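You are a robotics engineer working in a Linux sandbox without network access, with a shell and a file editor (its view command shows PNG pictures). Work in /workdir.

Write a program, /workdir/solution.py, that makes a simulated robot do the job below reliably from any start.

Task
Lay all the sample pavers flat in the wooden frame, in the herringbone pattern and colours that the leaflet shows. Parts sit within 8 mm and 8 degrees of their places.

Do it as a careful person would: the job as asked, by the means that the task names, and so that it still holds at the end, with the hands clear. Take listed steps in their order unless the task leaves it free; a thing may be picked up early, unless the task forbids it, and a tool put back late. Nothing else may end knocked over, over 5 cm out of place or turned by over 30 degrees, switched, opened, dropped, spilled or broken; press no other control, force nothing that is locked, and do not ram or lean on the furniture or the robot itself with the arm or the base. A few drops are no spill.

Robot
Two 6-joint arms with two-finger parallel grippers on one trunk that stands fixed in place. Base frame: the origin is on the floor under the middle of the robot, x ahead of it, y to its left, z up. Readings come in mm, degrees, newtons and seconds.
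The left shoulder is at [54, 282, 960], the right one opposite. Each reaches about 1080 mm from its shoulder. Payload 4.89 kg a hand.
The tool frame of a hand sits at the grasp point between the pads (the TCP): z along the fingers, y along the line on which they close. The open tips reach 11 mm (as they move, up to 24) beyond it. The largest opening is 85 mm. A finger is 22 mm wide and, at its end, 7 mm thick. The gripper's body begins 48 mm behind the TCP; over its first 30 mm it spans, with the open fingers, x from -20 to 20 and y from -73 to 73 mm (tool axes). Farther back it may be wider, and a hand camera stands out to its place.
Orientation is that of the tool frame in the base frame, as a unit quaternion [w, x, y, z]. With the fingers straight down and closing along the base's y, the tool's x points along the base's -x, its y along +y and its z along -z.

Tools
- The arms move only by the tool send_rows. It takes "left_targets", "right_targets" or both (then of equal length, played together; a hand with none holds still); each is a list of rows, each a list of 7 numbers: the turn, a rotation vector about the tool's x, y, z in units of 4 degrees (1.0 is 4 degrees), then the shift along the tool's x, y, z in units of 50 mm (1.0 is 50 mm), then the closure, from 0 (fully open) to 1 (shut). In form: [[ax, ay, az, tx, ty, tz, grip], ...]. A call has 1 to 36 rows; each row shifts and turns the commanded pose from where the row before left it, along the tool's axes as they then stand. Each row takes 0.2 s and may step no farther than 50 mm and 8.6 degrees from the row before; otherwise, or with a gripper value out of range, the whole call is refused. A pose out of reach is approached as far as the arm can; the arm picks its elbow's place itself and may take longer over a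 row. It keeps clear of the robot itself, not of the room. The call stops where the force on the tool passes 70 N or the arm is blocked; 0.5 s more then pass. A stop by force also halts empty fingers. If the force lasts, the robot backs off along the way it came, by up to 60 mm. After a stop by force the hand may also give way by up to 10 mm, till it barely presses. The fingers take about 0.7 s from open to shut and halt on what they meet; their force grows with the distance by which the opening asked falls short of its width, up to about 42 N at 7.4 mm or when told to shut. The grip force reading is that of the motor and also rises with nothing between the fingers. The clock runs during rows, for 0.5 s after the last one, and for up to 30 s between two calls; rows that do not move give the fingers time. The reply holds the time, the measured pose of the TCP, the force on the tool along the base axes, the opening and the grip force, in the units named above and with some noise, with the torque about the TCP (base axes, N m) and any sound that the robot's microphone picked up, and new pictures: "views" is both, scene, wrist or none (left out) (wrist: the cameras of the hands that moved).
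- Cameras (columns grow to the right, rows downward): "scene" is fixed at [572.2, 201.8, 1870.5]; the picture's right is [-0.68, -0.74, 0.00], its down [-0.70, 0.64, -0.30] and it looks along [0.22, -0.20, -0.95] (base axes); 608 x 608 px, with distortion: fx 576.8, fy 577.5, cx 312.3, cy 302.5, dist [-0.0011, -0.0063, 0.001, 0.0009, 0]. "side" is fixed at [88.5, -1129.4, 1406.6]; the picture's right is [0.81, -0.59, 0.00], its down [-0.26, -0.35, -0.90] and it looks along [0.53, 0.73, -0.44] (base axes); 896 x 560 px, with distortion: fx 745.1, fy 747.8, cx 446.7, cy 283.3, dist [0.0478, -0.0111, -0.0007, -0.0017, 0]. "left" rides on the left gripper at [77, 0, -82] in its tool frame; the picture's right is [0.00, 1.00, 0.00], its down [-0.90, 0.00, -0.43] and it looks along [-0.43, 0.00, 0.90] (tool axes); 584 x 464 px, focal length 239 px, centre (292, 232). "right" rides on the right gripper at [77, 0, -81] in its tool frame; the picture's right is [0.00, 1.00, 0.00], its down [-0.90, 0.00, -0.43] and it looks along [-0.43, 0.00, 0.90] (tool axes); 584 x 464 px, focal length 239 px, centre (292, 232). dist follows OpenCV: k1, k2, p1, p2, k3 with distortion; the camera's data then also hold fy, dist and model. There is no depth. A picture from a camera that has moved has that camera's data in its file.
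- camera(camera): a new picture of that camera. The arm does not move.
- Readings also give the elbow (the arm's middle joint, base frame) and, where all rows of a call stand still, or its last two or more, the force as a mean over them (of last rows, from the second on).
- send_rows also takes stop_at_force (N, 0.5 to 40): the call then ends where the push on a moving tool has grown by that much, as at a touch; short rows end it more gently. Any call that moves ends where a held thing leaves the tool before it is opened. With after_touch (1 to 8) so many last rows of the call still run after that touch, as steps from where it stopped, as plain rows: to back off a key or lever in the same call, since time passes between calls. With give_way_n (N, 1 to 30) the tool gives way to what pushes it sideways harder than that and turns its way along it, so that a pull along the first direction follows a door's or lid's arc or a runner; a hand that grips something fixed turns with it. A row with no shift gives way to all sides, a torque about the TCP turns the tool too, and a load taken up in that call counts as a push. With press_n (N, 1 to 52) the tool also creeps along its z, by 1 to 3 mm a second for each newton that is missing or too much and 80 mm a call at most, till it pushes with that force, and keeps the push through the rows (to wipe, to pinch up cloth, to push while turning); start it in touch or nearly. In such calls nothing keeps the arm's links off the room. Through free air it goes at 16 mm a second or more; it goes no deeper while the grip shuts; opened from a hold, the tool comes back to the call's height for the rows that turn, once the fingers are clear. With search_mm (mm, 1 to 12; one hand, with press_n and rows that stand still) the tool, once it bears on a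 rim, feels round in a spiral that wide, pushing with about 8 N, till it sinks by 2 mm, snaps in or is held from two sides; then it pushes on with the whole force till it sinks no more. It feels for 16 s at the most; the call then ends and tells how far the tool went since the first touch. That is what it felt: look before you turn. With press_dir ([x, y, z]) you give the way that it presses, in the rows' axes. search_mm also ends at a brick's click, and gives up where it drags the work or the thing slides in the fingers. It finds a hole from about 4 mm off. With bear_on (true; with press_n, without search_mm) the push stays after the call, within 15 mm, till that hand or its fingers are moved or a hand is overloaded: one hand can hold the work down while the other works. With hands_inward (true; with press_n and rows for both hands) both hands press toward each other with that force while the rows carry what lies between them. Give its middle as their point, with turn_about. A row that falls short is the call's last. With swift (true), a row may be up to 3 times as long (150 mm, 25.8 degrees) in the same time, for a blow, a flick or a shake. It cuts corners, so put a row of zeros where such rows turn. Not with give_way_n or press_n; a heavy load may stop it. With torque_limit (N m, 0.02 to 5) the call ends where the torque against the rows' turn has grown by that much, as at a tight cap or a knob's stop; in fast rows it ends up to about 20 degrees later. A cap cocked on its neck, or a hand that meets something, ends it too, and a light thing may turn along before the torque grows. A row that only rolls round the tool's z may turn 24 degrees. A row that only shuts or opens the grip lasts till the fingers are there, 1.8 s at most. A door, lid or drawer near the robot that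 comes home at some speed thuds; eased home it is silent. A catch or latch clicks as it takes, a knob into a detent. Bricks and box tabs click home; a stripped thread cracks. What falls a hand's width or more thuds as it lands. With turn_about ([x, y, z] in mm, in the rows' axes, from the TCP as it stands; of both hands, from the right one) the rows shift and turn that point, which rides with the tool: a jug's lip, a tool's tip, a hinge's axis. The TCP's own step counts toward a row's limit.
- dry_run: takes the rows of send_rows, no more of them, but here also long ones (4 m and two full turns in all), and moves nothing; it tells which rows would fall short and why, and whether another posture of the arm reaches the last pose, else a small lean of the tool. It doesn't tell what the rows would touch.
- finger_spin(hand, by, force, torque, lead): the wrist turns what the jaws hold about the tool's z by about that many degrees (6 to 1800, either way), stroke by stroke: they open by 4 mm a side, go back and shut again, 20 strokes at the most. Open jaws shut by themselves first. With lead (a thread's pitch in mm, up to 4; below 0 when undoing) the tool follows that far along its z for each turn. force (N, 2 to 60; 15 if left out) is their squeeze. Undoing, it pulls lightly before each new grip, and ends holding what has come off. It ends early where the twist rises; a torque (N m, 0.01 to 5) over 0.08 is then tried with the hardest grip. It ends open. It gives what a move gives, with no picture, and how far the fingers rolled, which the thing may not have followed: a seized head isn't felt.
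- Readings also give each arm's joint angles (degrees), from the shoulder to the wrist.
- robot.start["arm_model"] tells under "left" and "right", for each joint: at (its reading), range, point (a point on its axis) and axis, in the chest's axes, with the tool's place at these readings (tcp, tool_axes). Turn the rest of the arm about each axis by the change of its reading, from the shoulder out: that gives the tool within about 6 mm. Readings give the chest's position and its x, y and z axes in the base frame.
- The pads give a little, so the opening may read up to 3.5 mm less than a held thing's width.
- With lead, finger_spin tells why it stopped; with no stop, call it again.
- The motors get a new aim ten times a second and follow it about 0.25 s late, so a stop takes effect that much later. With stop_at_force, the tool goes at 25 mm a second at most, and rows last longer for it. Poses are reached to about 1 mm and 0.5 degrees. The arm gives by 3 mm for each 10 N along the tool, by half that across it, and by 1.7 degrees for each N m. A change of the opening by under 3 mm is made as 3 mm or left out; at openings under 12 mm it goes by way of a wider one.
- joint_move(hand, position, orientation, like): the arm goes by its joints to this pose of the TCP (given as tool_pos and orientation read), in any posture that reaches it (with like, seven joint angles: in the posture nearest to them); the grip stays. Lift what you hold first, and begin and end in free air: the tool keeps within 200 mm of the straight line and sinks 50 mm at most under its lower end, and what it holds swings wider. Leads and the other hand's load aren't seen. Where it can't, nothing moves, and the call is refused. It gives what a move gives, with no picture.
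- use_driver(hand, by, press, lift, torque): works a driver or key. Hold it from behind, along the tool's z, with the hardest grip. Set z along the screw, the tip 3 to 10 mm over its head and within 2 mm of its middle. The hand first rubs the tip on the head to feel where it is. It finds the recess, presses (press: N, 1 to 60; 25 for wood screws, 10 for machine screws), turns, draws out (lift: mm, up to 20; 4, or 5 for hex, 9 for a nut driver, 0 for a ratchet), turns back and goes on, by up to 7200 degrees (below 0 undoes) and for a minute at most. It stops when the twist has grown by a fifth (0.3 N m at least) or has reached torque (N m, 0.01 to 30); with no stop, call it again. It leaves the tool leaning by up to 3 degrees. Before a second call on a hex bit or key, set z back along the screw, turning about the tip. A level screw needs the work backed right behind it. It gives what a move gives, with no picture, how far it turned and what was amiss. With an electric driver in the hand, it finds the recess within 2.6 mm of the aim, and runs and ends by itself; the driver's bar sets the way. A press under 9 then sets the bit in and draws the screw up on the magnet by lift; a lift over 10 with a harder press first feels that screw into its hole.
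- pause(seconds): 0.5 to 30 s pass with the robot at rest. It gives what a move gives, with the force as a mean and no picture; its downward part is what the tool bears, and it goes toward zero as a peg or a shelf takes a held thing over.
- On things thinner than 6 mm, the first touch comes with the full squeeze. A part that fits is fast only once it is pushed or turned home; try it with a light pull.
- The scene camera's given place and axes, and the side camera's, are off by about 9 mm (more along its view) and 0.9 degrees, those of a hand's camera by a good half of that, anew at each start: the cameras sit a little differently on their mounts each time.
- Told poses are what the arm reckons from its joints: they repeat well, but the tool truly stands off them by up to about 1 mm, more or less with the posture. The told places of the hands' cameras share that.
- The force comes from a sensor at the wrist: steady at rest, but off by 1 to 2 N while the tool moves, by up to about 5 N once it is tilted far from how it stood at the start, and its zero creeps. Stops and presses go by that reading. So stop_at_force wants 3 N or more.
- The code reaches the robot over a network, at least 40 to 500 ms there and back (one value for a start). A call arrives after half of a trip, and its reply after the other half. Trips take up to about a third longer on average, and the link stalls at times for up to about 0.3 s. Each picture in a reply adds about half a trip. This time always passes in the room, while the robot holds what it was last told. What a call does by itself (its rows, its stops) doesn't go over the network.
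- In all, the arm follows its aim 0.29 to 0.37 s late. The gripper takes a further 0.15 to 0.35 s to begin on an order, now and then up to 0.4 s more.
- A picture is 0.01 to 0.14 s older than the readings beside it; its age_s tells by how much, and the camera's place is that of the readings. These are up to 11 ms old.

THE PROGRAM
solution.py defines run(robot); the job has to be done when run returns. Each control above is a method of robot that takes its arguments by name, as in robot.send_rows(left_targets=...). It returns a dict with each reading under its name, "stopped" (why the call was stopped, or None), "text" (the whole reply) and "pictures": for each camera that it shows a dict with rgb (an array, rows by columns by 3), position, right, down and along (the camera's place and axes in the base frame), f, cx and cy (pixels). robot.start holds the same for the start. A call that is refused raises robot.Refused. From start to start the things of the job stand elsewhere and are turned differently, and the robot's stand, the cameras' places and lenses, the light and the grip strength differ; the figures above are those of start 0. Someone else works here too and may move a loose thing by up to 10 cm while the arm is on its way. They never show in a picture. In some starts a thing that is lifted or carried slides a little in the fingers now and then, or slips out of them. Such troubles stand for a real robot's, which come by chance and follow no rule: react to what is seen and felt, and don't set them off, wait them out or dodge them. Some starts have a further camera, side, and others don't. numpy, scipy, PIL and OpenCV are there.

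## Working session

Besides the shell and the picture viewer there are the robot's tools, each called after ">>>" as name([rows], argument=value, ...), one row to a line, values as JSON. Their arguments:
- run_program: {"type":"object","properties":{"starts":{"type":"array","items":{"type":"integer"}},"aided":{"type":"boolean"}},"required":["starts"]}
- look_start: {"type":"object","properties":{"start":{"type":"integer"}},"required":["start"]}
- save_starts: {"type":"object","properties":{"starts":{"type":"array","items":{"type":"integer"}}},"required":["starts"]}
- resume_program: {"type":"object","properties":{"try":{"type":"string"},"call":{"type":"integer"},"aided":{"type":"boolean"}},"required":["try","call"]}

Start 0 reads:
time: 0.0
left_tool_pos: [567.0, 263.7, 1048.0]
left_orientation: [0.0, 0.0, 1.0, 0.0]
left_contact_force: [0.0, 0.0, 0.0]
left_wrist_torque: [0.0, 0.0, 0.0]
left_gripper_width: 85.2
left_grasp_force: 0.0
left_joint angles: [2.5, 4.4, 0.0, 99.4, 103.8, 90.0, 2.5]
left_elbow: [93.2, 412.0, 1384.0]
right_tool_pos: [513.0, -225.9, 1078.8]
right_orientation: [0.0, 0.0, 1.0, 0.0]
right_contact_force: [0.0, 0.0, 0.0]
right_wrist_torque: [0.0, 0.0, 0.0]
right_gripper_width: 85.2
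right_grasp_force: 0.0
right_joint angles: [7.4, -1.7, 0.0, 101.1, 99.5, 90.0, 7.4]
right_elbow: [46.9, -415.0, 1385.0]
chest position: [-0.1, -0.0, 960.0]
chest axes: [[1.0, -0.0002, 0.0], [0.0002, 1.0, 0.0], [0.0, 0.0, 1.0]]
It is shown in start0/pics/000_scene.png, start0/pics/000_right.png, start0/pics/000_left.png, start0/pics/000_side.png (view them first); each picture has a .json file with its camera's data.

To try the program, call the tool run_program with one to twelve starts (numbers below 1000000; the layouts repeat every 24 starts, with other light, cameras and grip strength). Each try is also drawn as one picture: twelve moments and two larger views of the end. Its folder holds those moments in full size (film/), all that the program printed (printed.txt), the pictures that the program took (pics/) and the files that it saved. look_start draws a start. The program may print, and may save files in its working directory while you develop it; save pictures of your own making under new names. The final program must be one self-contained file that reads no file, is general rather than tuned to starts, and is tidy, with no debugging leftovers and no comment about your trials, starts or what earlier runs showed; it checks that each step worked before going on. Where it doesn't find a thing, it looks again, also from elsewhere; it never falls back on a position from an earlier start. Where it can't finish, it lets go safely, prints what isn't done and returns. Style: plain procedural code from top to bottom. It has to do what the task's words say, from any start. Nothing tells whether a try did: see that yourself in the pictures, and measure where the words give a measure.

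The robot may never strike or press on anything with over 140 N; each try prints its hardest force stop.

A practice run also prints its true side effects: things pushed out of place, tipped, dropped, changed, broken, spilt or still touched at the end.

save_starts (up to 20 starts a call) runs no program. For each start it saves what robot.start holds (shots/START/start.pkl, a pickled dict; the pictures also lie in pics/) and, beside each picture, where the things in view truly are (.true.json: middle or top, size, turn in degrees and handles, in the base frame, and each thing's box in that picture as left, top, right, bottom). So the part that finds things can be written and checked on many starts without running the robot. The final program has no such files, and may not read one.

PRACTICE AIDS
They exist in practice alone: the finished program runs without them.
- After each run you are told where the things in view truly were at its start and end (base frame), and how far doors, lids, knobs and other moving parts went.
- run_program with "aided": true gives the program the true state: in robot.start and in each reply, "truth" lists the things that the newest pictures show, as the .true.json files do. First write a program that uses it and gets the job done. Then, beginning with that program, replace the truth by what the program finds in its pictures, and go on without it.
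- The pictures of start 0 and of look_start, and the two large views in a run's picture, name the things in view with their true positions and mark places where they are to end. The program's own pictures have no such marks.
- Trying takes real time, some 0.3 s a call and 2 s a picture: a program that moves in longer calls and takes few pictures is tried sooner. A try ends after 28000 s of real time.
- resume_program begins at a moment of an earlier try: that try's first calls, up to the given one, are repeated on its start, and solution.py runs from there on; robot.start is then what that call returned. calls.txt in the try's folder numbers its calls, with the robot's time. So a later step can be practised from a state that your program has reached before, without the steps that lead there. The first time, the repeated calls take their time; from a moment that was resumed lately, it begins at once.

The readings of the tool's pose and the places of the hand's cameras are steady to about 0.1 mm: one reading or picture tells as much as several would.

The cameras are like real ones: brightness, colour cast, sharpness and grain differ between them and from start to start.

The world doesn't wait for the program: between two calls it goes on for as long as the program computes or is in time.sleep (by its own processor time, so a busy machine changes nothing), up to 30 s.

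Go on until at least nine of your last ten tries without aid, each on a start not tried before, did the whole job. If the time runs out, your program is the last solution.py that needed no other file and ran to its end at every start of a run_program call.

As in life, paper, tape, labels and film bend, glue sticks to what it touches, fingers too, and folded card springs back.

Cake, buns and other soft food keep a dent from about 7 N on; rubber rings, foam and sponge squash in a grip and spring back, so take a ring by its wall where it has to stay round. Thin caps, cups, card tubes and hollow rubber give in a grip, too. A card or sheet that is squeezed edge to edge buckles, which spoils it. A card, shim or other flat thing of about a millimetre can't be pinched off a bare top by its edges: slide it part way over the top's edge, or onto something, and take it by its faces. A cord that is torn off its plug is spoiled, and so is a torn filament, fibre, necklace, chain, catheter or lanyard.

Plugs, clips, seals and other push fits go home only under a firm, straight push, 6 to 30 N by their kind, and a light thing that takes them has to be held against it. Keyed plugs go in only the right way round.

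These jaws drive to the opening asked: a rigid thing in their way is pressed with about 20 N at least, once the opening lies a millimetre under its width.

```bash
cd /workdir; ls -laR . | head -50; nproc; python3 -V; python3 -c "import cv2, scipy, numpy; print(cv2.__version__, scipy.__version__, numpy.__version__)"
```

```text
.:
total 16
drwxr-xr-x  4 agent agent 4096 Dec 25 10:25 .
drwxr-xr-x 22 root  root  4096 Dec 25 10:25 ..
drwxr-xr-x  2 agent agent 4096 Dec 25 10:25 pics
drwxr-xr-x  3 agent agent 4096 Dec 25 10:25 start0

./pics:
total 8
drwxr-xr-x 2 agent agent 4096 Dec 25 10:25 .
drwxr-xr-x 4 agent agent 4096 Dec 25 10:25 ..

./start0:
total 12
drwxr-xr-x 3 agent agent 4096 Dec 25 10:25 .
drwxr-xr-x 4 agent agent 4096 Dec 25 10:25 ..
drwxr-xr-x 2 agent agent 4096 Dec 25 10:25 pics

./start0/pics:
total 1924
drwxr-xr-x 2 agent agent   4096 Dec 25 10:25 .
drwxr-xr-x 3 agent agent   4096 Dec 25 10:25 ..
-rw-r--r-- 1 agent agent    195 Jan  1  1970 000_left.json
-rw-r--r-- 1 agent agent 327773 Jan  1  1970 000_left.png
-rw-r--r-- 1 agent agent    195 Jan  1  1970 000_right.json
-rw-r--r-- 1 agent agent 339155 Jan  1  1970 000_right.png
-rw-r--r-- 1 agent agent    273 Jan  1  1970 000_scene.json
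-rw-r--r-- 1 agent agent 599719 Jan  1  1970 000_scene.png
-rw-r--r-- 1 agent agent    273 Jan  1  1970 000_side.json
-rw-r--r-- 1 agent agent 668452 Jan  1  1970 000_side.png
2
Python 3.13.15
4.12.0 1.16.1 2.3.5
```

View /workdir/start0/pics/000_scene.png

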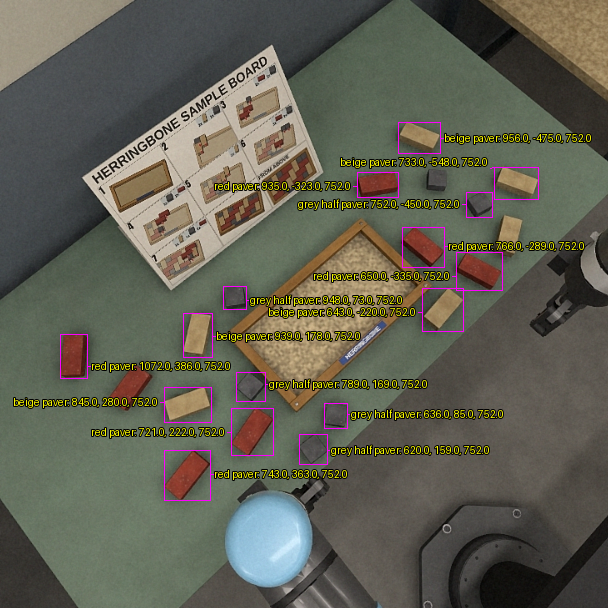

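View /workdir/start0/pics/000_right.png

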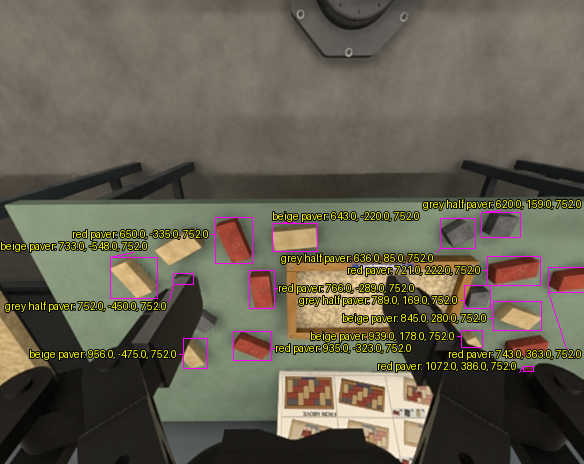

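View /workdir/start0/pics/000_left.png

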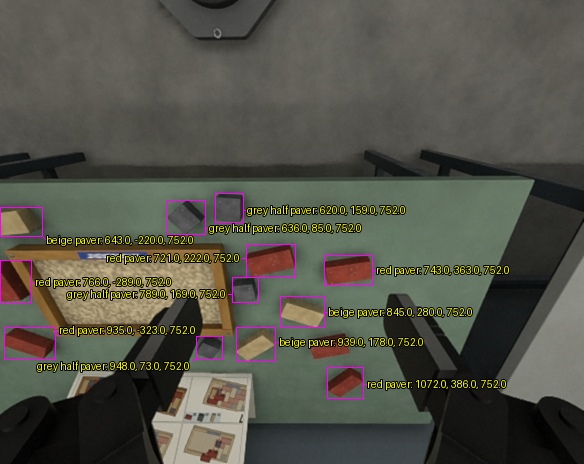

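View /workdir/start0/pics/000_side.png

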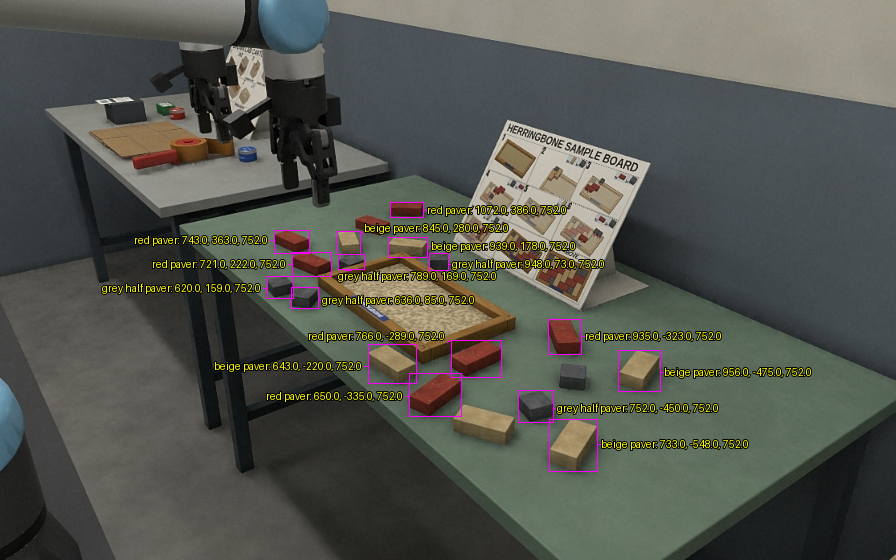

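>>> save_starts(starts=[0,1,2,3,4,5,6,7,8,9,10,11,12,13,14,15,16,17,18,19])

```text
shots/0: start.pkl, pics/000_scene.true.json, pics/000_right.true.json, pics/000_left.true.json, pics/000_side.true.json
shots/1: start.pkl, pics/000_scene.true.json, pics/000_right.true.json, pics/000_left.true.json, pics/000_side.true.json
shots/2: start.pkl, pics/000_scene.true.json, pics/000_right.true.json, pics/000_left.true.json, pics/000_side.true.json
shots/3: start.pkl, pics/000_scene.true.json, pics/000_right.true.json, pics/000_left.true.json, pics/000_side.true.json
shots/4: start.pkl, pics/000_scene.true.json, pics/000_right.true.json, pics/000_left.true.json, pics/000_side.true.json
shots/5: start.pkl, pics/000_scene.true.json, pics/000_right.true.json, pics/000_left.true.json, pics/000_side.true.json
shots/6: start.pkl, pics/000_scene.true.json, pics/000_right.true.json, pics/000_left.true.json, pics/000_side.true.json
shots/7: start.pkl, pics/000_scene.true.json, pics/000_right.true.json, pics/000_left.true.json, pics/000_side.true.json
shots/8: start.pkl, pics/000_scene.true.json, pics/000_right.true.json, pics/000_left.true.json, pics/000_side.true.json
shots/9: start.pkl, pics/000_scene.true.json, pics/000_right.true.json, pics/000_left.true.json, pics/000_side.true.json
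shots/10: start.pkl, pics/000_scene.true.json, pics/000_right.true.json, pics/000_left.true.json, pics/000_side.true.json
shots/11: start.pkl, pics/000_scene.true.json, pics/000_right.true.json, pics/000_left.true.json, pics/000_side.true.json
shots/12: start.pkl, pics/000_scene.true.json, pics/000_right.true.json, pics/000_left.true.json, pics/000_side.true.json
shots/13: start.pkl, pics/000_scene.true.json, pics/000_right.true.json, pics/000_left.true.json, pics/000_side.true.json
shots/14: start.pkl, pics/000_scene.true.json, pics/000_right.true.json, pics/000_left.true.json, pics/000_side.true.json
shots/15: start.pkl, pics/000_scene.true.json, pics/000_right.true.json, pics/000_left.true.json, pics/000_side.true.json
shots/16: start.pkl, pics/000_scene.true.json, pics/000_right.true.json, pics/000_left.true.json, pics/000_side.true.json
shots/17: start.pkl, pics/000_scene.true.json, pics/000_right.true.json, pics/000_left.true.json, pics/000_side.true.json
shots/18: start.pkl, pics/000_scene.true.json, pics/000_right.true.json, pics/000_left.true.json, pics/000_side.true.json
shots/19: start.pkl, pics/000_scene.true.json, pics/000_right.true.json, pics/000_left.true.json, pics/000_side.true.json
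```

```bash
cd /workdir; cat start0/pics/*.json; ls -R shots | head -40
```

```text
{"position": [489.9, 263.6, 1129.6], "right": [0.0003, 1.0, -0.0001], "down": [0.9031, -0.0002, 0.4294], "along": [0.4294, -0.0002, -0.9031], "f": 239.4, "cx": 292.0, "cy": 232.0, "age_s": 0.031}{"position": [437.0, -226.1, 1160.0], "right": [0.0012, 1.0, 0.0003], "down": [0.9025, -0.0013, 0.4307], "along": [0.4307, -0.0002, -0.9025], "f": 239.4, "cx": 292.0, "cy": 232.0, "age_s": 0.046}{"position": [572.2, 201.8, 1870.5], "right": [-0.6755, -0.7374, 0.0], "down": [-0.703, 0.644, -0.3017], "along": [0.2225, -0.2038, -0.9534], "f": 576.8, "cx": 312.3, "cy": 302.5, "fy": 577.5, "dist": [-0.0011, -0.0063, 0.001, 0.0009, 0], "model": "radial", "age_s": 0.039}{"position": [88.5, -1129.4, 1406.6], "right": [0.808, -0.5892, 0.0], "down": [-0.2575, -0.3531, -0.8995], "along": [0.53, 0.7267, -0.437], "f": 745.1, "cx": 446.7, "cy": 283.3, "fy": 747.8, "dist": [0.0478, -0.0111, -0.0007, -0.0017, 0], "model": "radial", "age_s": 0.051}shots:
0
1
10
11
12
13
14
15
16
17
18
19
2
3
4
5
6
7
8
9

shots/0:
pics
start.pkl

shots/0/pics:
000_left.json
000_left.png
000_left.true.json
000_right.json
000_right.png
000_right.true.json
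000_scene.json
000_scene.png
000_scene.true.json
000_side.json
000_side.png
000_side.true.json
```

```bash
cd /workdir; cat shots/0/pics/000_scene.true.json; echo; python3 -c "
import pickle
d=pickle.load(open('shots/0/start.pkl','rb'))
for k,v in d.items():
    if k=='pictures':
        for c,p in v.items(): print(c,{a:(b if a!='rgb' else b.shape) for a,b in p.items()})
    else: print(k,repr(v))
"; ls shots/*/pics/*side.png
```

```text
{"time_s": 0.0, "things": [{"name": "grey half paver", "centre": [948.0, 73.0, 752.0], "size": [40.0, 40.0, 24.0], "yaw": 56.0, "tilt": 0, "foot_top_z": [740.0, 764.0], "box": [223, 286, 246, 309]}, {"name": "beige paver", "centre": [643.0, -220.0, 752.0], "size": [82.0, 40.0, 24.0], "yaw": 96.0, "tilt": 0, "foot_top_z": [740.0, 764.0], "box": [422, 288, 463, 331]}, {"name": "beige paver", "centre": [939.0, 178.0, 752.0], "size": [82.0, 40.0, 24.0], "yaw": -51.0, "tilt": 0, "foot_top_z": [740.0, 764.0], "box": [183, 313, 212, 357]}, {"name": "grey half paver", "centre": [620.0, 159.0, 752.0], "size": [40.0, 40.0, 24.0], "yaw": -6.0, "tilt": 0, "foot_top_z": [740.0, 764.0], "box": [299, 434, 327, 464]}, {"name": "red paver", "centre": [935.0, -323.0, 752.0], "size": [82.0, 40.0, 24.0], "yaw": 58.0, "tilt": 0, "foot_top_z": [740.0, 764.0], "box": [357, 172, 398, 197]}, {"name": "red paver", "centre": [721.0, 222.0, 752.0], "size": [82.0, 40.0, 24.0], "yaw": 104.0, "tilt": 0, "foot_top_z": [740.0, 764.0], "box": [231, 408, 273, 455]}, {"name": "red paver", "centre": [743.0, 363.0, 752.0], "size": [82.0, 40.0, 24.0], "yaw": 100.0, "tilt": 0, "foot_top_z": [740.0, 764.0], "box": [164, 450, 210, 500]}, {"name": "red paver", "centre": [766.0, -289.0, 752.0], "size": [82.0, 40.0, 24.0], "yaw": -176.0, "tilt": 0, "foot_top_z": [740.0, 764.0], "box":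 [402, 227, 444, 267]}, {"name": "grey half paver", "centre": [752.0, -450.0, 752.0], "size": [40.0, 40.0, 24.0], "yaw": 76.0, "tilt": 0, "foot_top_z": [740.0, 764.0], "box": [466, 192, 492, 217]}, {"name": "beige paver", "centre": [956.0, -475.0, 752.0], "size": [82.0, 40.0, 24.0], "yaw": 21.0, "tilt": 0, "foot_top_z": [740.0, 764.0], "box": [398, 122, 440, 153]}, {"name": "beige paver", "centre": [845.0, 280.0, 752.0], "size": [82.0, 40.0, 24.0], "yaw": -112.0, "tilt": 0, "foot_top_z": [740.0, 764.0], "box": [164, 387, 211, 422]}, {"name": "beige paver", "centre": [733.0, -548.0, 752.0], "size": [82.0, 40.0, 24.0], "yaw": 24.0, "tilt": 0, "foot_top_z": [740.0, 764.0], "box": [494, 167, 538, 199]}, {"name": "grey half paver", "centre": [789.0, 169.0, 752.0], "size": [40.0, 40.0, 24.0], "yaw": -82.0, "tilt": 0, "foot_top_z": [740.0, 764.0], "box": [236, 372, 265, 401]}, {"name": "grey half paver", "centre": [636.0, 85.0, 752.0], "size": [40.0, 40.0, 24.0], "yaw": -51.0, "tilt": 0, "foot_top_z": [740.0, 764.0], "box": [324, 403, 347, 428]}, {"name": "red paver", "centre": [1072.0, 386.0, 752.0], "size": [82.0, 40.0, 24.0], "yaw": -40.0, "tilt": 0, "foot_top_z": [740.0, 764.0], "box": [60, 334, 87, 378]}, {"name": "red paver", "centre": [650.0, -335.0, 752.0], "size": [82.0, 40.0, 24.0], "yaw": 16.0, "tilt": 0, "foot_top_z": [740.0, 764.0], "box": [456, 252, 502, 290]}]}
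stopped None
text 'time: 0.0\nleft_tool_pos: [567.0, 263.7, 1048.0]\nleft_orientation: [0.0, 0.0, 1.0, 0.0]\nleft_contact_force: [0.0, 0.0, 0.0]\nleft_wrist_torque: [0.0, 0.0, 0.0]\nleft_gripper_width: 85.2\nleft_grasp_force: 0.0\nleft_joint angles: [2.5, 4.4, 0.0, 99.4, 103.8, 90.0, 2.5]\nleft_elbow: [93.2, 412.0, 1384.0]\nright_tool_pos: [513.0, -225.9, 1078.8]\nright_orientation: [0.0, 0.0, 1.0, 0.0]\nright_contact_force: [0.0, 0.0, 0.0]\nright_wrist_torque: [0.0, 0.0, 0.0]\nright_gripper_width: 85.2\nright_grasp_force: 0.0\nright_joint angles: [7.4, -1.7, 0.0, 101.1, 99.5, 90.0, 7.4]\nright_elbow: [46.9, -415.0, 1385.0]\nchest position: [-0.1, -0.0, 960.0]\nchest axes: [[1.0, -0.0002, 0.0], [0.0002, 1.0, 0.0], [0.0, 0.0, 1.0]]'
time 0.0
left_tool_pos [567.0, 263.7, 1048.0]
left_orientation [0.0, 0.0, 1.0, 0.0]
left_contact_force [0.0, 0.0, 0.0]
left_wrist_torque [0.0, 0.0, 0.0]
left_gripper_width 85.2
left_grasp_force 0.0
left_joint angles [2.5, 4.4, 0.0, 99.4, 103.8, 90.0, 2.5]
left_elbow [93.2, 412.0, 1384.0]
right_tool_pos [513.0, -225.9, 1078.8]
right_orientation [0.0, 0.0, 1.0, 0.0]
right_contact_force [0.0, 0.0, 0.0]
right_wrist_torque [0.0, 0.0, 0.0]
right_gripper_width 85.2
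right_grasp_force 0.0
right_joint angles [7.4, -1.7, 0.0, 101.1, 99.5, 90.0, 7.4]
right_elbow [46.9, -415.0, 1385.0]
chest position [-0.1, -0.0, 960.0]
chest axes [[1.0, -0.0002, 0.0], [0.0002, 1.0, 0.0], [0.0, 0.0, 1.0]]
scene {'position': array([ 572.2,  201.8, 1870.5]), 'right': array([-0.6755, -0.7374,  0.    ]), 'down': array([-0.703 ,  0.644 , -0.3017]), 'along': array([ 0.2225, -0.2038, -0.9534]), 'f': 576.8, 'cx': 312.3, 'cy': 302.5, 'fy': 577.5, 'dist': array([-0.0011, -0.0063,  0.001 ,  0.0009,  0.    ]), 'model': 'radial', 'age_s': 0.039, 'rgb': (608, 608, 3)}
right {'position': array([ 437. , -226.1, 1160. ]), 'right': array([1.2e-03, 1.0e+00, 3.0e-04]), 'down': array([ 0.9025, -0.0013,  0.4307]), 'along': array([ 4.307e-01, -2.000e-04, -9.025e-01]), 'f': 239.4, 'cx': 292.0, 'cy': 232.0, 'age_s': 0.046, 'rgb': (464, 584, 3)}
left {'position': array([ 489.9,  263.6, 1129.6]), 'right': array([ 3.e-04,  1.e+00, -1.e-04]), 'down': array([ 9.031e-01, -2.000e-04,  4.294e-01]), 'along': array([ 4.294e-01, -2.000e-04, -9.031e-01]), 'f': 239.4, 'cx': 292.0, 'cy': 232.0, 'age_s': 0.031, 'rgb': (464, 584, 3)}
side {'position': array([   88.5, -1129.4,  1406.6]), 'right': array([ 0.808 , -0.5892,  0.    ]), 'down': array([-0.2575, -0.3531, -0.8995]), 'along': array([ 0.53  ,  0.7267, -0.437 ]), 'f': 745.1, 'cx': 446.7, 'cy': 283.3, 'fy': 747.8, 'dist': array([ 0.0478, -0.0111, -0.0007, -0.0017,  0.    ]), 'model': 'radial', 'age_s': 0.051, 'rgb': (560, 896, 3)}
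arm_model {'left': {'at': [2.49, 4.43, 0.0, 99.38, 103.76, 89.99, 2.53], 'range': [[-170.0, 170.0], [-95.0, 112.0], [0.0, 0.0], [2.0, 164.0], [-66.0, 273.0], [-170.0, 170.0], [-175.0, 175.0]], 'point': [[60.0, 420.0, 0.0], [54.0, 282.1, 0.0], [54.0, 282.1, 0.0], [92.5, 411.6, 423.7], [472.8, 395.0, 330.2], [467.3, 268.2, 330.2], [567.1, 263.8, 230.1]], 'axis': [[0.0, 0.0, -1.0], [0.0434, 0.9991, 0.0], [0.0, 0.0, 0.0], [0.0434, 0.9991, 0.0], [-0.0434, -0.9991, 0.0], [0.9991, -0.0434, -0.0008], [0.0008, 0.0001, 1.0]], 'slides': [False, False, False, False, False, False, False], 'tcp': [567.0, 263.8, 88.0], 'tool_axes': [[-1.0, -0.0006, 0.0008], [-0.0006, 1.0, -0.0001], [-0.0008, -0.0001, -1.0]]}, 'right': {'at': [7.42, -1.69, 0.0, 101.1, 99.46, 89.98, 7.44], 'range': [[-170.0, 170.0], [-95.0, 112.0], [0.0, 0.0], [2.0, 164.0], [-66.0, 273.0], [-170.0, 170.0], [-175.0, 175.0]], 'point': [[60.0, -420.0, 0.0], [42.2, -283.2, 0.0], [42.2, -283.2, 0.0], [46.6, -414.7, 424.8], [430.1, -364.7, 360.7], [413.7, -238.8, 360.7], [513.0, -225.8, 260.8]], 'axis': [[0.0, 0.0, 1.0], [-0.1292, 0.9916, 0.0], [0.0, 0.0, 0.0], [-0.1292, 0.9916, 0.0], [0.1292, -0.9916, 0.0], [-0.9916, -0.1292, -0.0008], [0.0007, 0.0004, -1.0]], 'slides': [False, False, False, False, False, False, False], 'tcp': [513.1, -225.8, 118.8], 'tool_axes': [[-1.0, 0.0003, -0.0007], [0.0003, 1.0, 0.0004], [0.0007, 0.0004, -1.0]]}}
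shots/0/pics/000_side.png
shots/1/pics/000_side.png
shots/10/pics/000_side.png
shots/11/pics/000_side.png
shots/12/pics/000_side.png
shots/13/pics/000_side.png
shots/14/pics/000_side.png
shots/15/pics/000_side.png
shots/16/pics/000_side.png
shots/17/pics/000_side.png
shots/18/pics/000_side.png
shots/19/pics/000_side.png
shots/2/pics/000_side.png
shots/3/pics/000_side.png
shots/4/pics/000_side.png
shots/5/pics/000_side.png
shots/6/pics/000_side.png
shots/7/pics/000_side.png
shots/8/pics/000_side.png
shots/9/pics/000_side.png
```

```bash
cd /workdir; mkdir -p v; python3 -c "
import cv2, numpy as np
for g in range(2):
  ims=[cv2.imread(f'shots/{i}/pics/000_scene.png') for i in range(g*9,g*9+9)]
  print([i.shape for i in ims])
  ims=[cv2.resize(i,(608,608)) for i in ims]
  cv2.imwrite(f'v/m{g}.png',np.vstack([np.hstack(ims[r*3:r*3+3]) for r in range(3)]))
"
```

```text
[(608, 608, 3), (608, 608, 3), (608, 608, 3), (608, 608, 3), (608, 608, 3), (608, 608, 3), (608, 608, 3), (608, 608, 3), (608, 608, 3)]
[(608, 608, 3), (608, 608, 3), (608, 608, 3), (608, 608, 3), (608, 608, 3), (608, 608, 3), (608, 608, 3), (608, 608, 3), (608, 608, 3)]
```

View /workdir/v/m0.png

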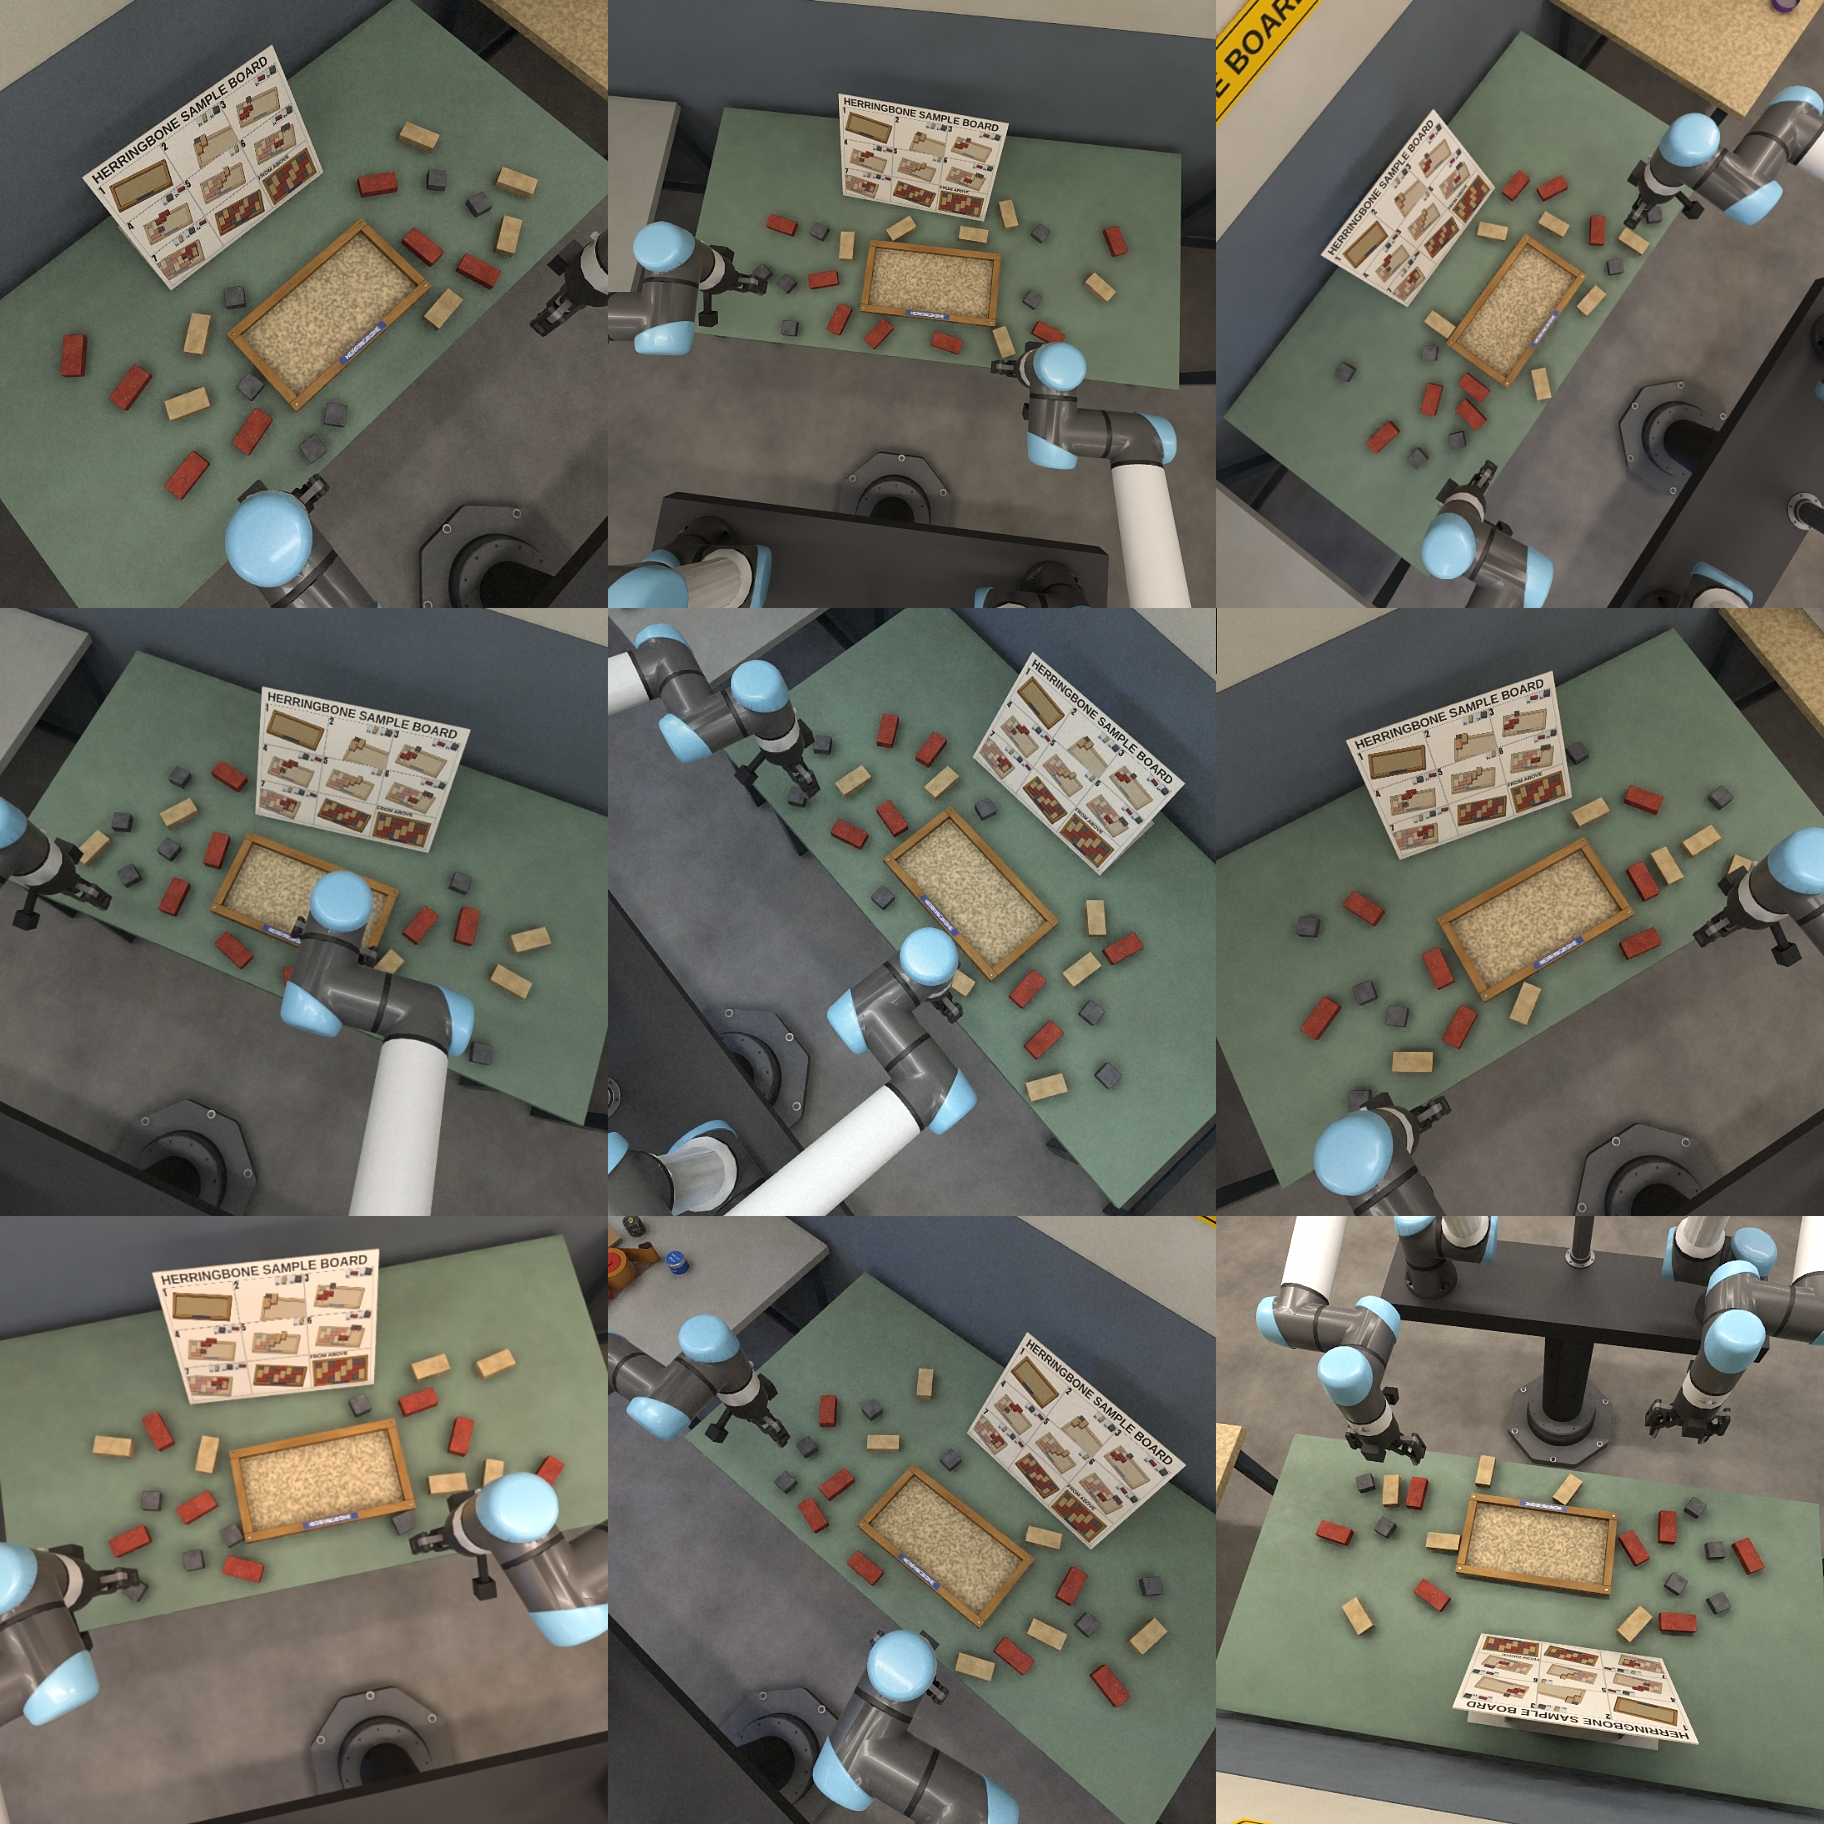

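View /workdir/v/m1.png

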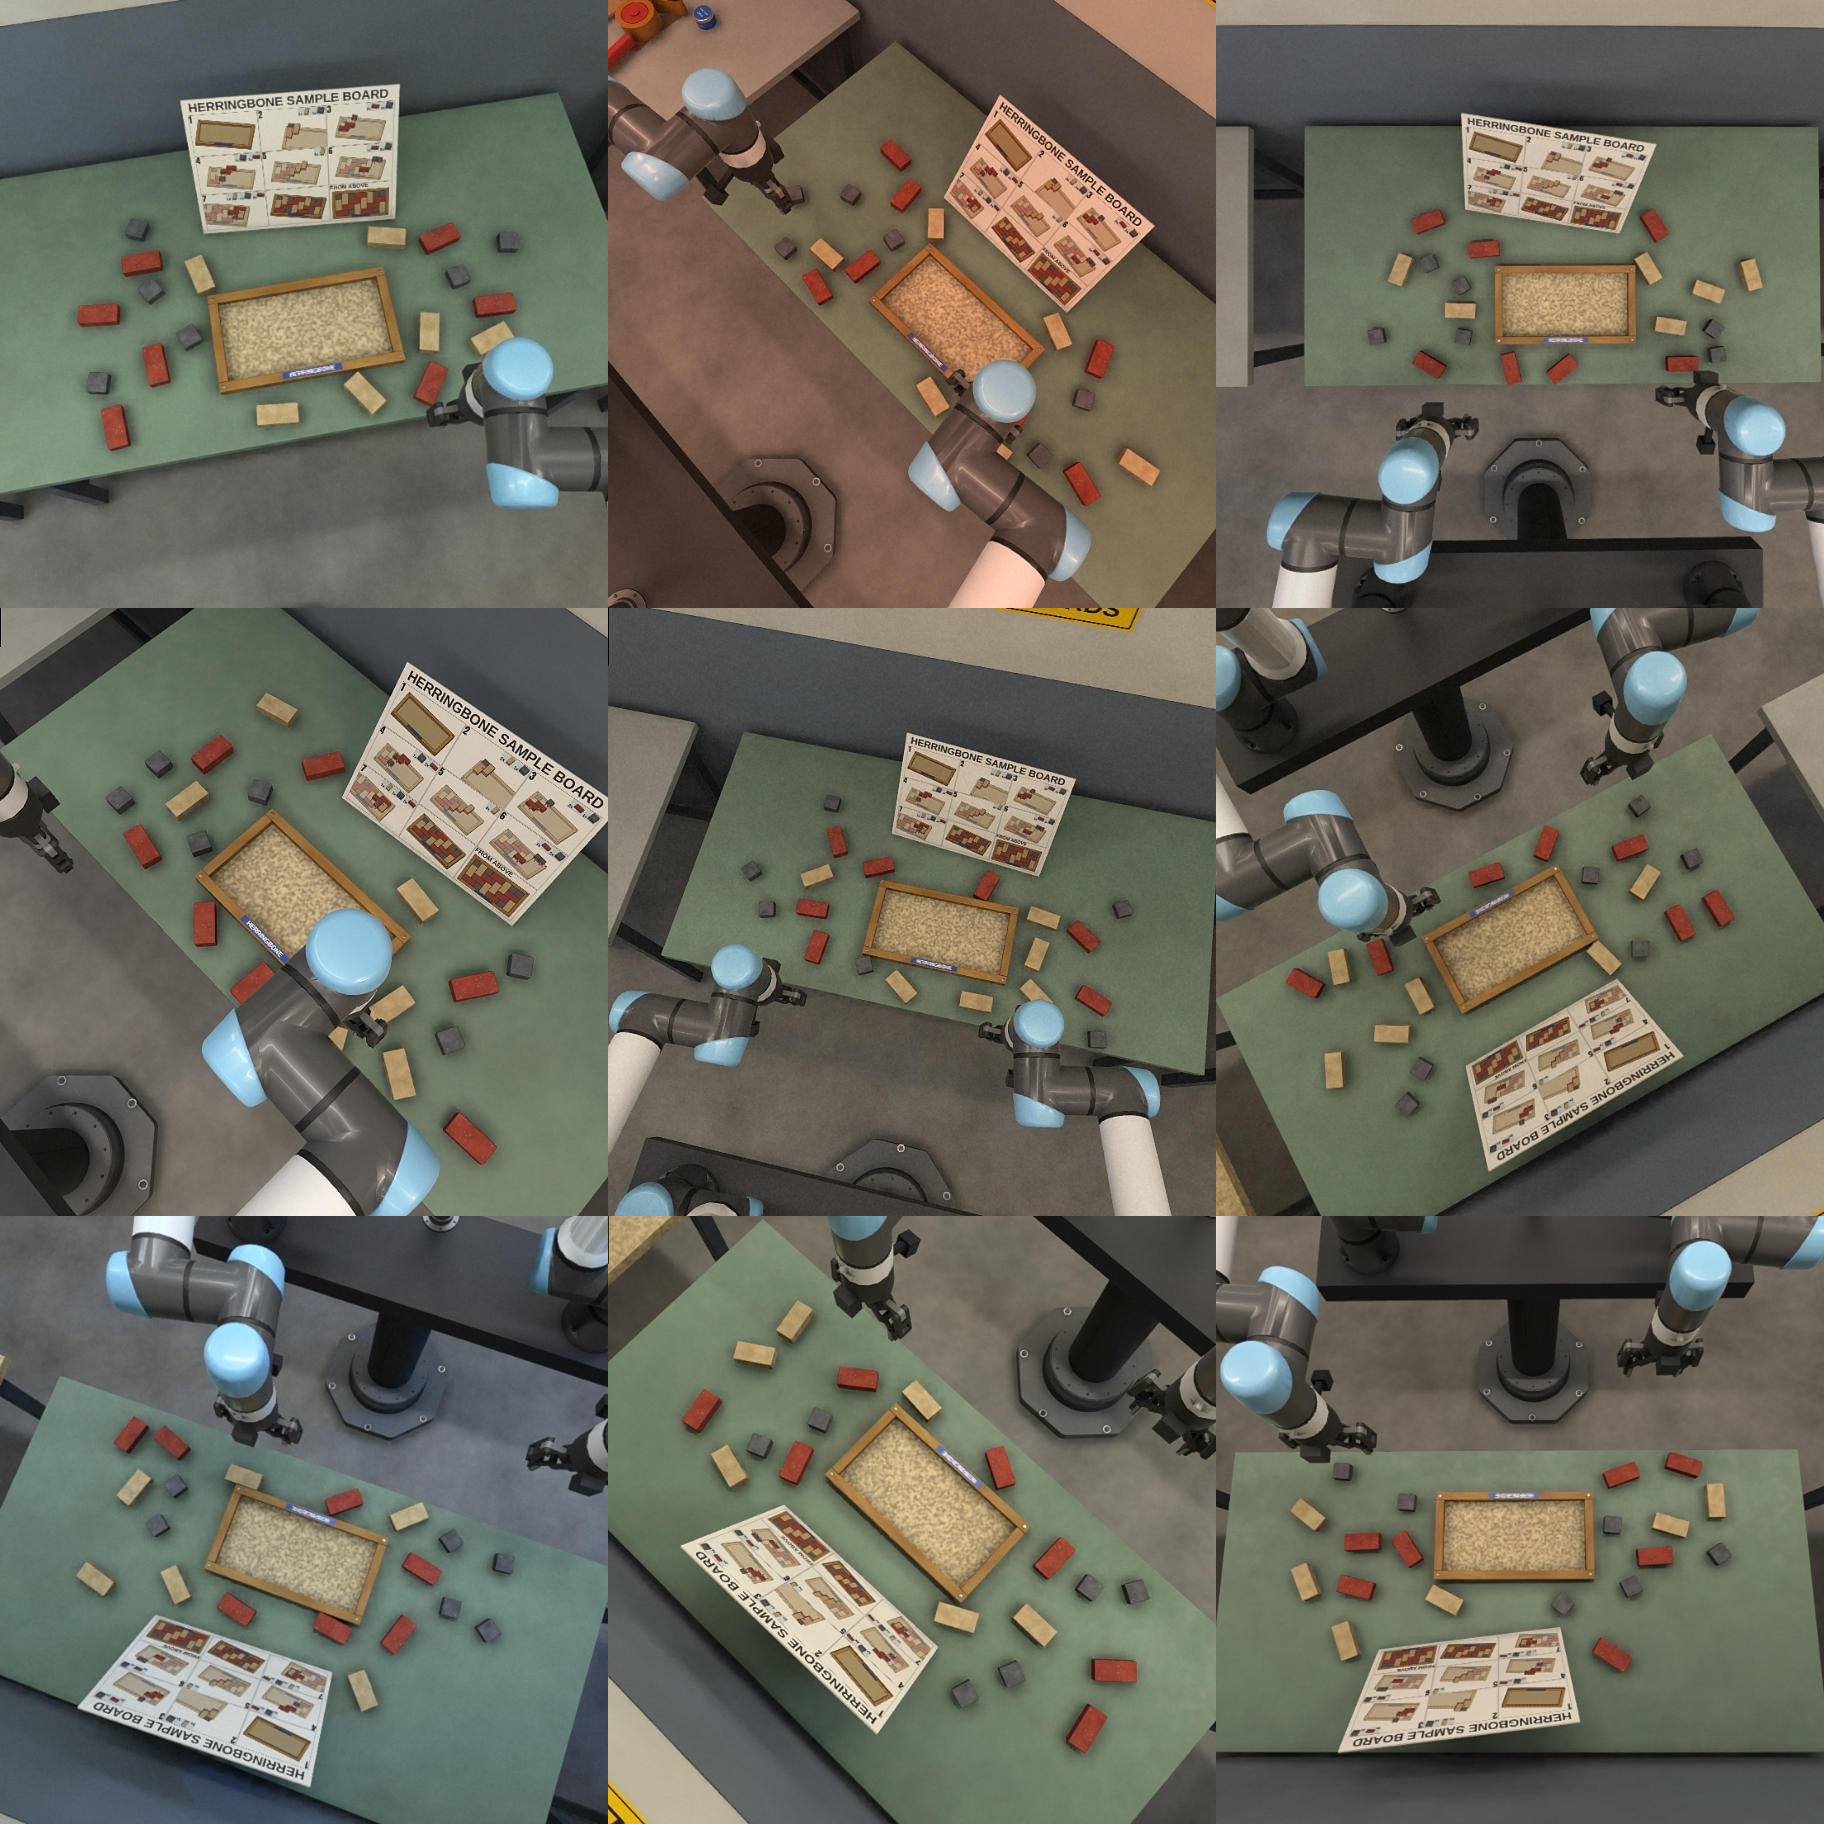

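```bash
cd /workdir; python3 -c "
import cv2, numpy as np
im=cv2.imread('shots/12/pics/000_scene.png')
c=im[40:330,330:608]
M=cv2.getRotationMatrix2D((139,145),36,1)
c=cv2.resize(c,None,fx=5,fy=5,interpolation=cv2.INTER_CUBIC)
M=cv2.getRotationMatrix2D((139*5,145*5),36,1)
cv2.imwrite('v/leaf.png',cv2.warpAffine(c,M,(c.shape[1],c.shape[0])))
ims=[cv2.resize(cv2.imread(f'shots/{i}/pics/000_side.png'),(896,560)) for i in range(1,7)]
cv2.imwrite(f'v/side.png',np.vstack([np.hstack(ims[r*2:r*2+2]) for r in range(3)]))
"
python3 - <<'E'
import json,glob
for s in range(20):
    T={}
    for f in glob.glob(f'/workdir/shots/{s}/pics/*.true.json'):
        for t in json.load(open(f))['things']:
            T[(t['name'],tuple(t.get('centre',t.get('top',[]))))]=t
    from collections import Counter
    print(s,Counter(k[0] for k in T), set(tuple(t['size']) for t in T.values()), set(tuple(t['foot_top_z']) for t in T.values()))
    import numpy as np
    P=np.array([k[1] for k in T]); print('   ',P.min(0),P.max(0))
E
```

```text
0 Counter({'red paver': 6, 'grey half paver': 5, 'beige paver': 5}) {(82.0, 40.0, 24.0), (40.0, 40.0, 24.0)} {(740.0, 764.0)}
    [ 620. -548.  752.] [1072.  386.  752.]
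1 Counter({'red paver': 6, 'grey half paver': 5, 'beige paver': 5}) {(82.0, 40.0, 24.0), (40.0, 40.0, 24.0)} {(740.0, 764.0)}
    [ 622. -557.  752.] [1021.  428.  752.]
2 Counter({'red paver': 6, 'grey half paver': 5, 'beige paver': 5}) {(82.0, 40.0, 24.0), (40.0, 40.0, 24.0)} {(740.0, 764.0)}
    [ 626. -440.  752.] [1076.  472.  752.]
3 Counter({'red paver': 6, 'grey half paver': 5, 'beige paver': 5}) {(82.0, 40.0, 24.0), (40.0, 40.0, 24.0)} {(740.0, 764.0)}
    [ 620. -590.  752.] [973. 406. 752.]
4 Counter({'red paver': 6, 'grey half paver': 5, 'beige paver': 5}) {(82.0, 40.0, 24.0), (40.0, 40.0, 24.0)} {(740.0, 764.0)}
    [ 634. -529.  752.] [968. 366. 752.]
5 Counter({'red paver': 6, 'grey half paver': 5, 'beige paver': 5}) {(82.0, 40.0, 24.0), (40.0, 40.0, 24.0)} {(740.0, 764.0)}
    [ 631. -564.  752.] [1026.  444.  752.]
6 Counter({'red paver': 6, 'grey half paver': 5, 'beige paver': 5}) {(82.0, 40.0, 24.0), (40.0, 40.0, 24.0)} {(740.0, 764.0)}
    [ 638. -436.  752.] [1001.  485.  752.]
7 Counter({'red paver': 6, 'grey half paver': 5, 'beige paver': 5}) {(82.0, 40.0, 24.0), (40.0, 40.0, 24.0)} {(740.0, 764.0)}
    [ 621. -527.  752.] [1096.  406.  752.]
8 Counter({'red paver': 6, 'grey half paver': 5, 'beige paver': 5}) {(82.0, 40.0, 24.0), (40.0, 40.0, 24.0)} {(740.0, 764.0)}
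    [ 623. -505.  752.] [1034.  512.  752.]
9 Counter({'red paver': 6, 'grey half paver': 5, 'beige paver': 5}) {(82.0, 40.0, 24.0), (40.0, 40.0, 24.0)} {(740.0, 764.0)}
    [ 631. -546.  752.] [1084.  273.  752.]
10 Counter({'red paver': 6, 'grey half paver': 5, 'beige paver': 5}) {(82.0, 40.0, 24.0), (40.0, 40.0, 24.0)} {(740.0, 764.0)}
    [ 629. -485.  752.] [1014.  474.  752.]
11 Counter({'red paver': 6, 'grey half paver': 5, 'beige paver': 5}) {(82.0, 40.0, 24.0), (40.0, 40.0, 24.0)} {(740.0, 764.0)}
    [ 624. -457.  752.] [1005.  450.  752.]
12 Counter({'red paver': 6, 'grey half paver': 5, 'beige paver': 5}) {(82.0, 40.0, 24.0), (40.0, 40.0, 24.0)} {(740.0, 764.0)}
    [ 631. -593.  752.] [1071.  329.  752.]
13 Counter({'red paver': 6, 'grey half paver': 5, 'beige paver': 5}) {(82.0, 40.0, 24.0), (40.0, 40.0, 24.0)} {(740.0, 764.0)}
    [ 631. -456.  752.] [1096.  534.  752.]
14 Counter({'red paver': 6, 'grey half paver': 5, 'beige paver': 5}) {(82.0, 40.0, 24.0), (40.0, 40.0, 24.0)} {(740.0, 764.0)}
    [ 632. -662.  752.] [1022.  336.  752.]
15 Counter({'red paver': 6, 'grey half paver': 5, 'beige paver': 5}) {(82.0, 40.0, 24.0), (40.0, 40.0, 24.0)} {(740.0, 764.0)}
    [ 629. -517.  752.] [1027.  410.  752.]
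16 Counter({'red paver': 6, 'grey half paver': 5, 'beige paver': 5}) {(82.0, 40.0, 24.0), (40.0, 40.0, 24.0)} {(740.0, 764.0)}
    [ 643. -476.  752.] [1019.  521.  752.]
17 Counter({'red paver': 6, 'grey half paver': 5, 'beige paver': 5}) {(82.0, 40.0, 24.0), (40.0, 40.0, 24.0)} {(740.0, 764.0)}
    [ 624. -543.  752.] [1036.  430.  752.]
18 Counter({'red paver': 6, 'grey half paver': 5, 'beige paver': 5}) {(82.0, 40.0, 24.0), (40.0, 40.0, 24.0)} {(740.0, 764.0)}
    [ 623. -510.  752.] [1031.  453.  752.]
19 Counter({'red paver': 6, 'grey half paver': 5, 'beige paver': 5}) {(82.0, 40.0, 24.0), (40.0, 40.0, 24.0)} {(740.0, 764.0)}
    [ 660. -467.  752.] [1113.  537.  752.]
```

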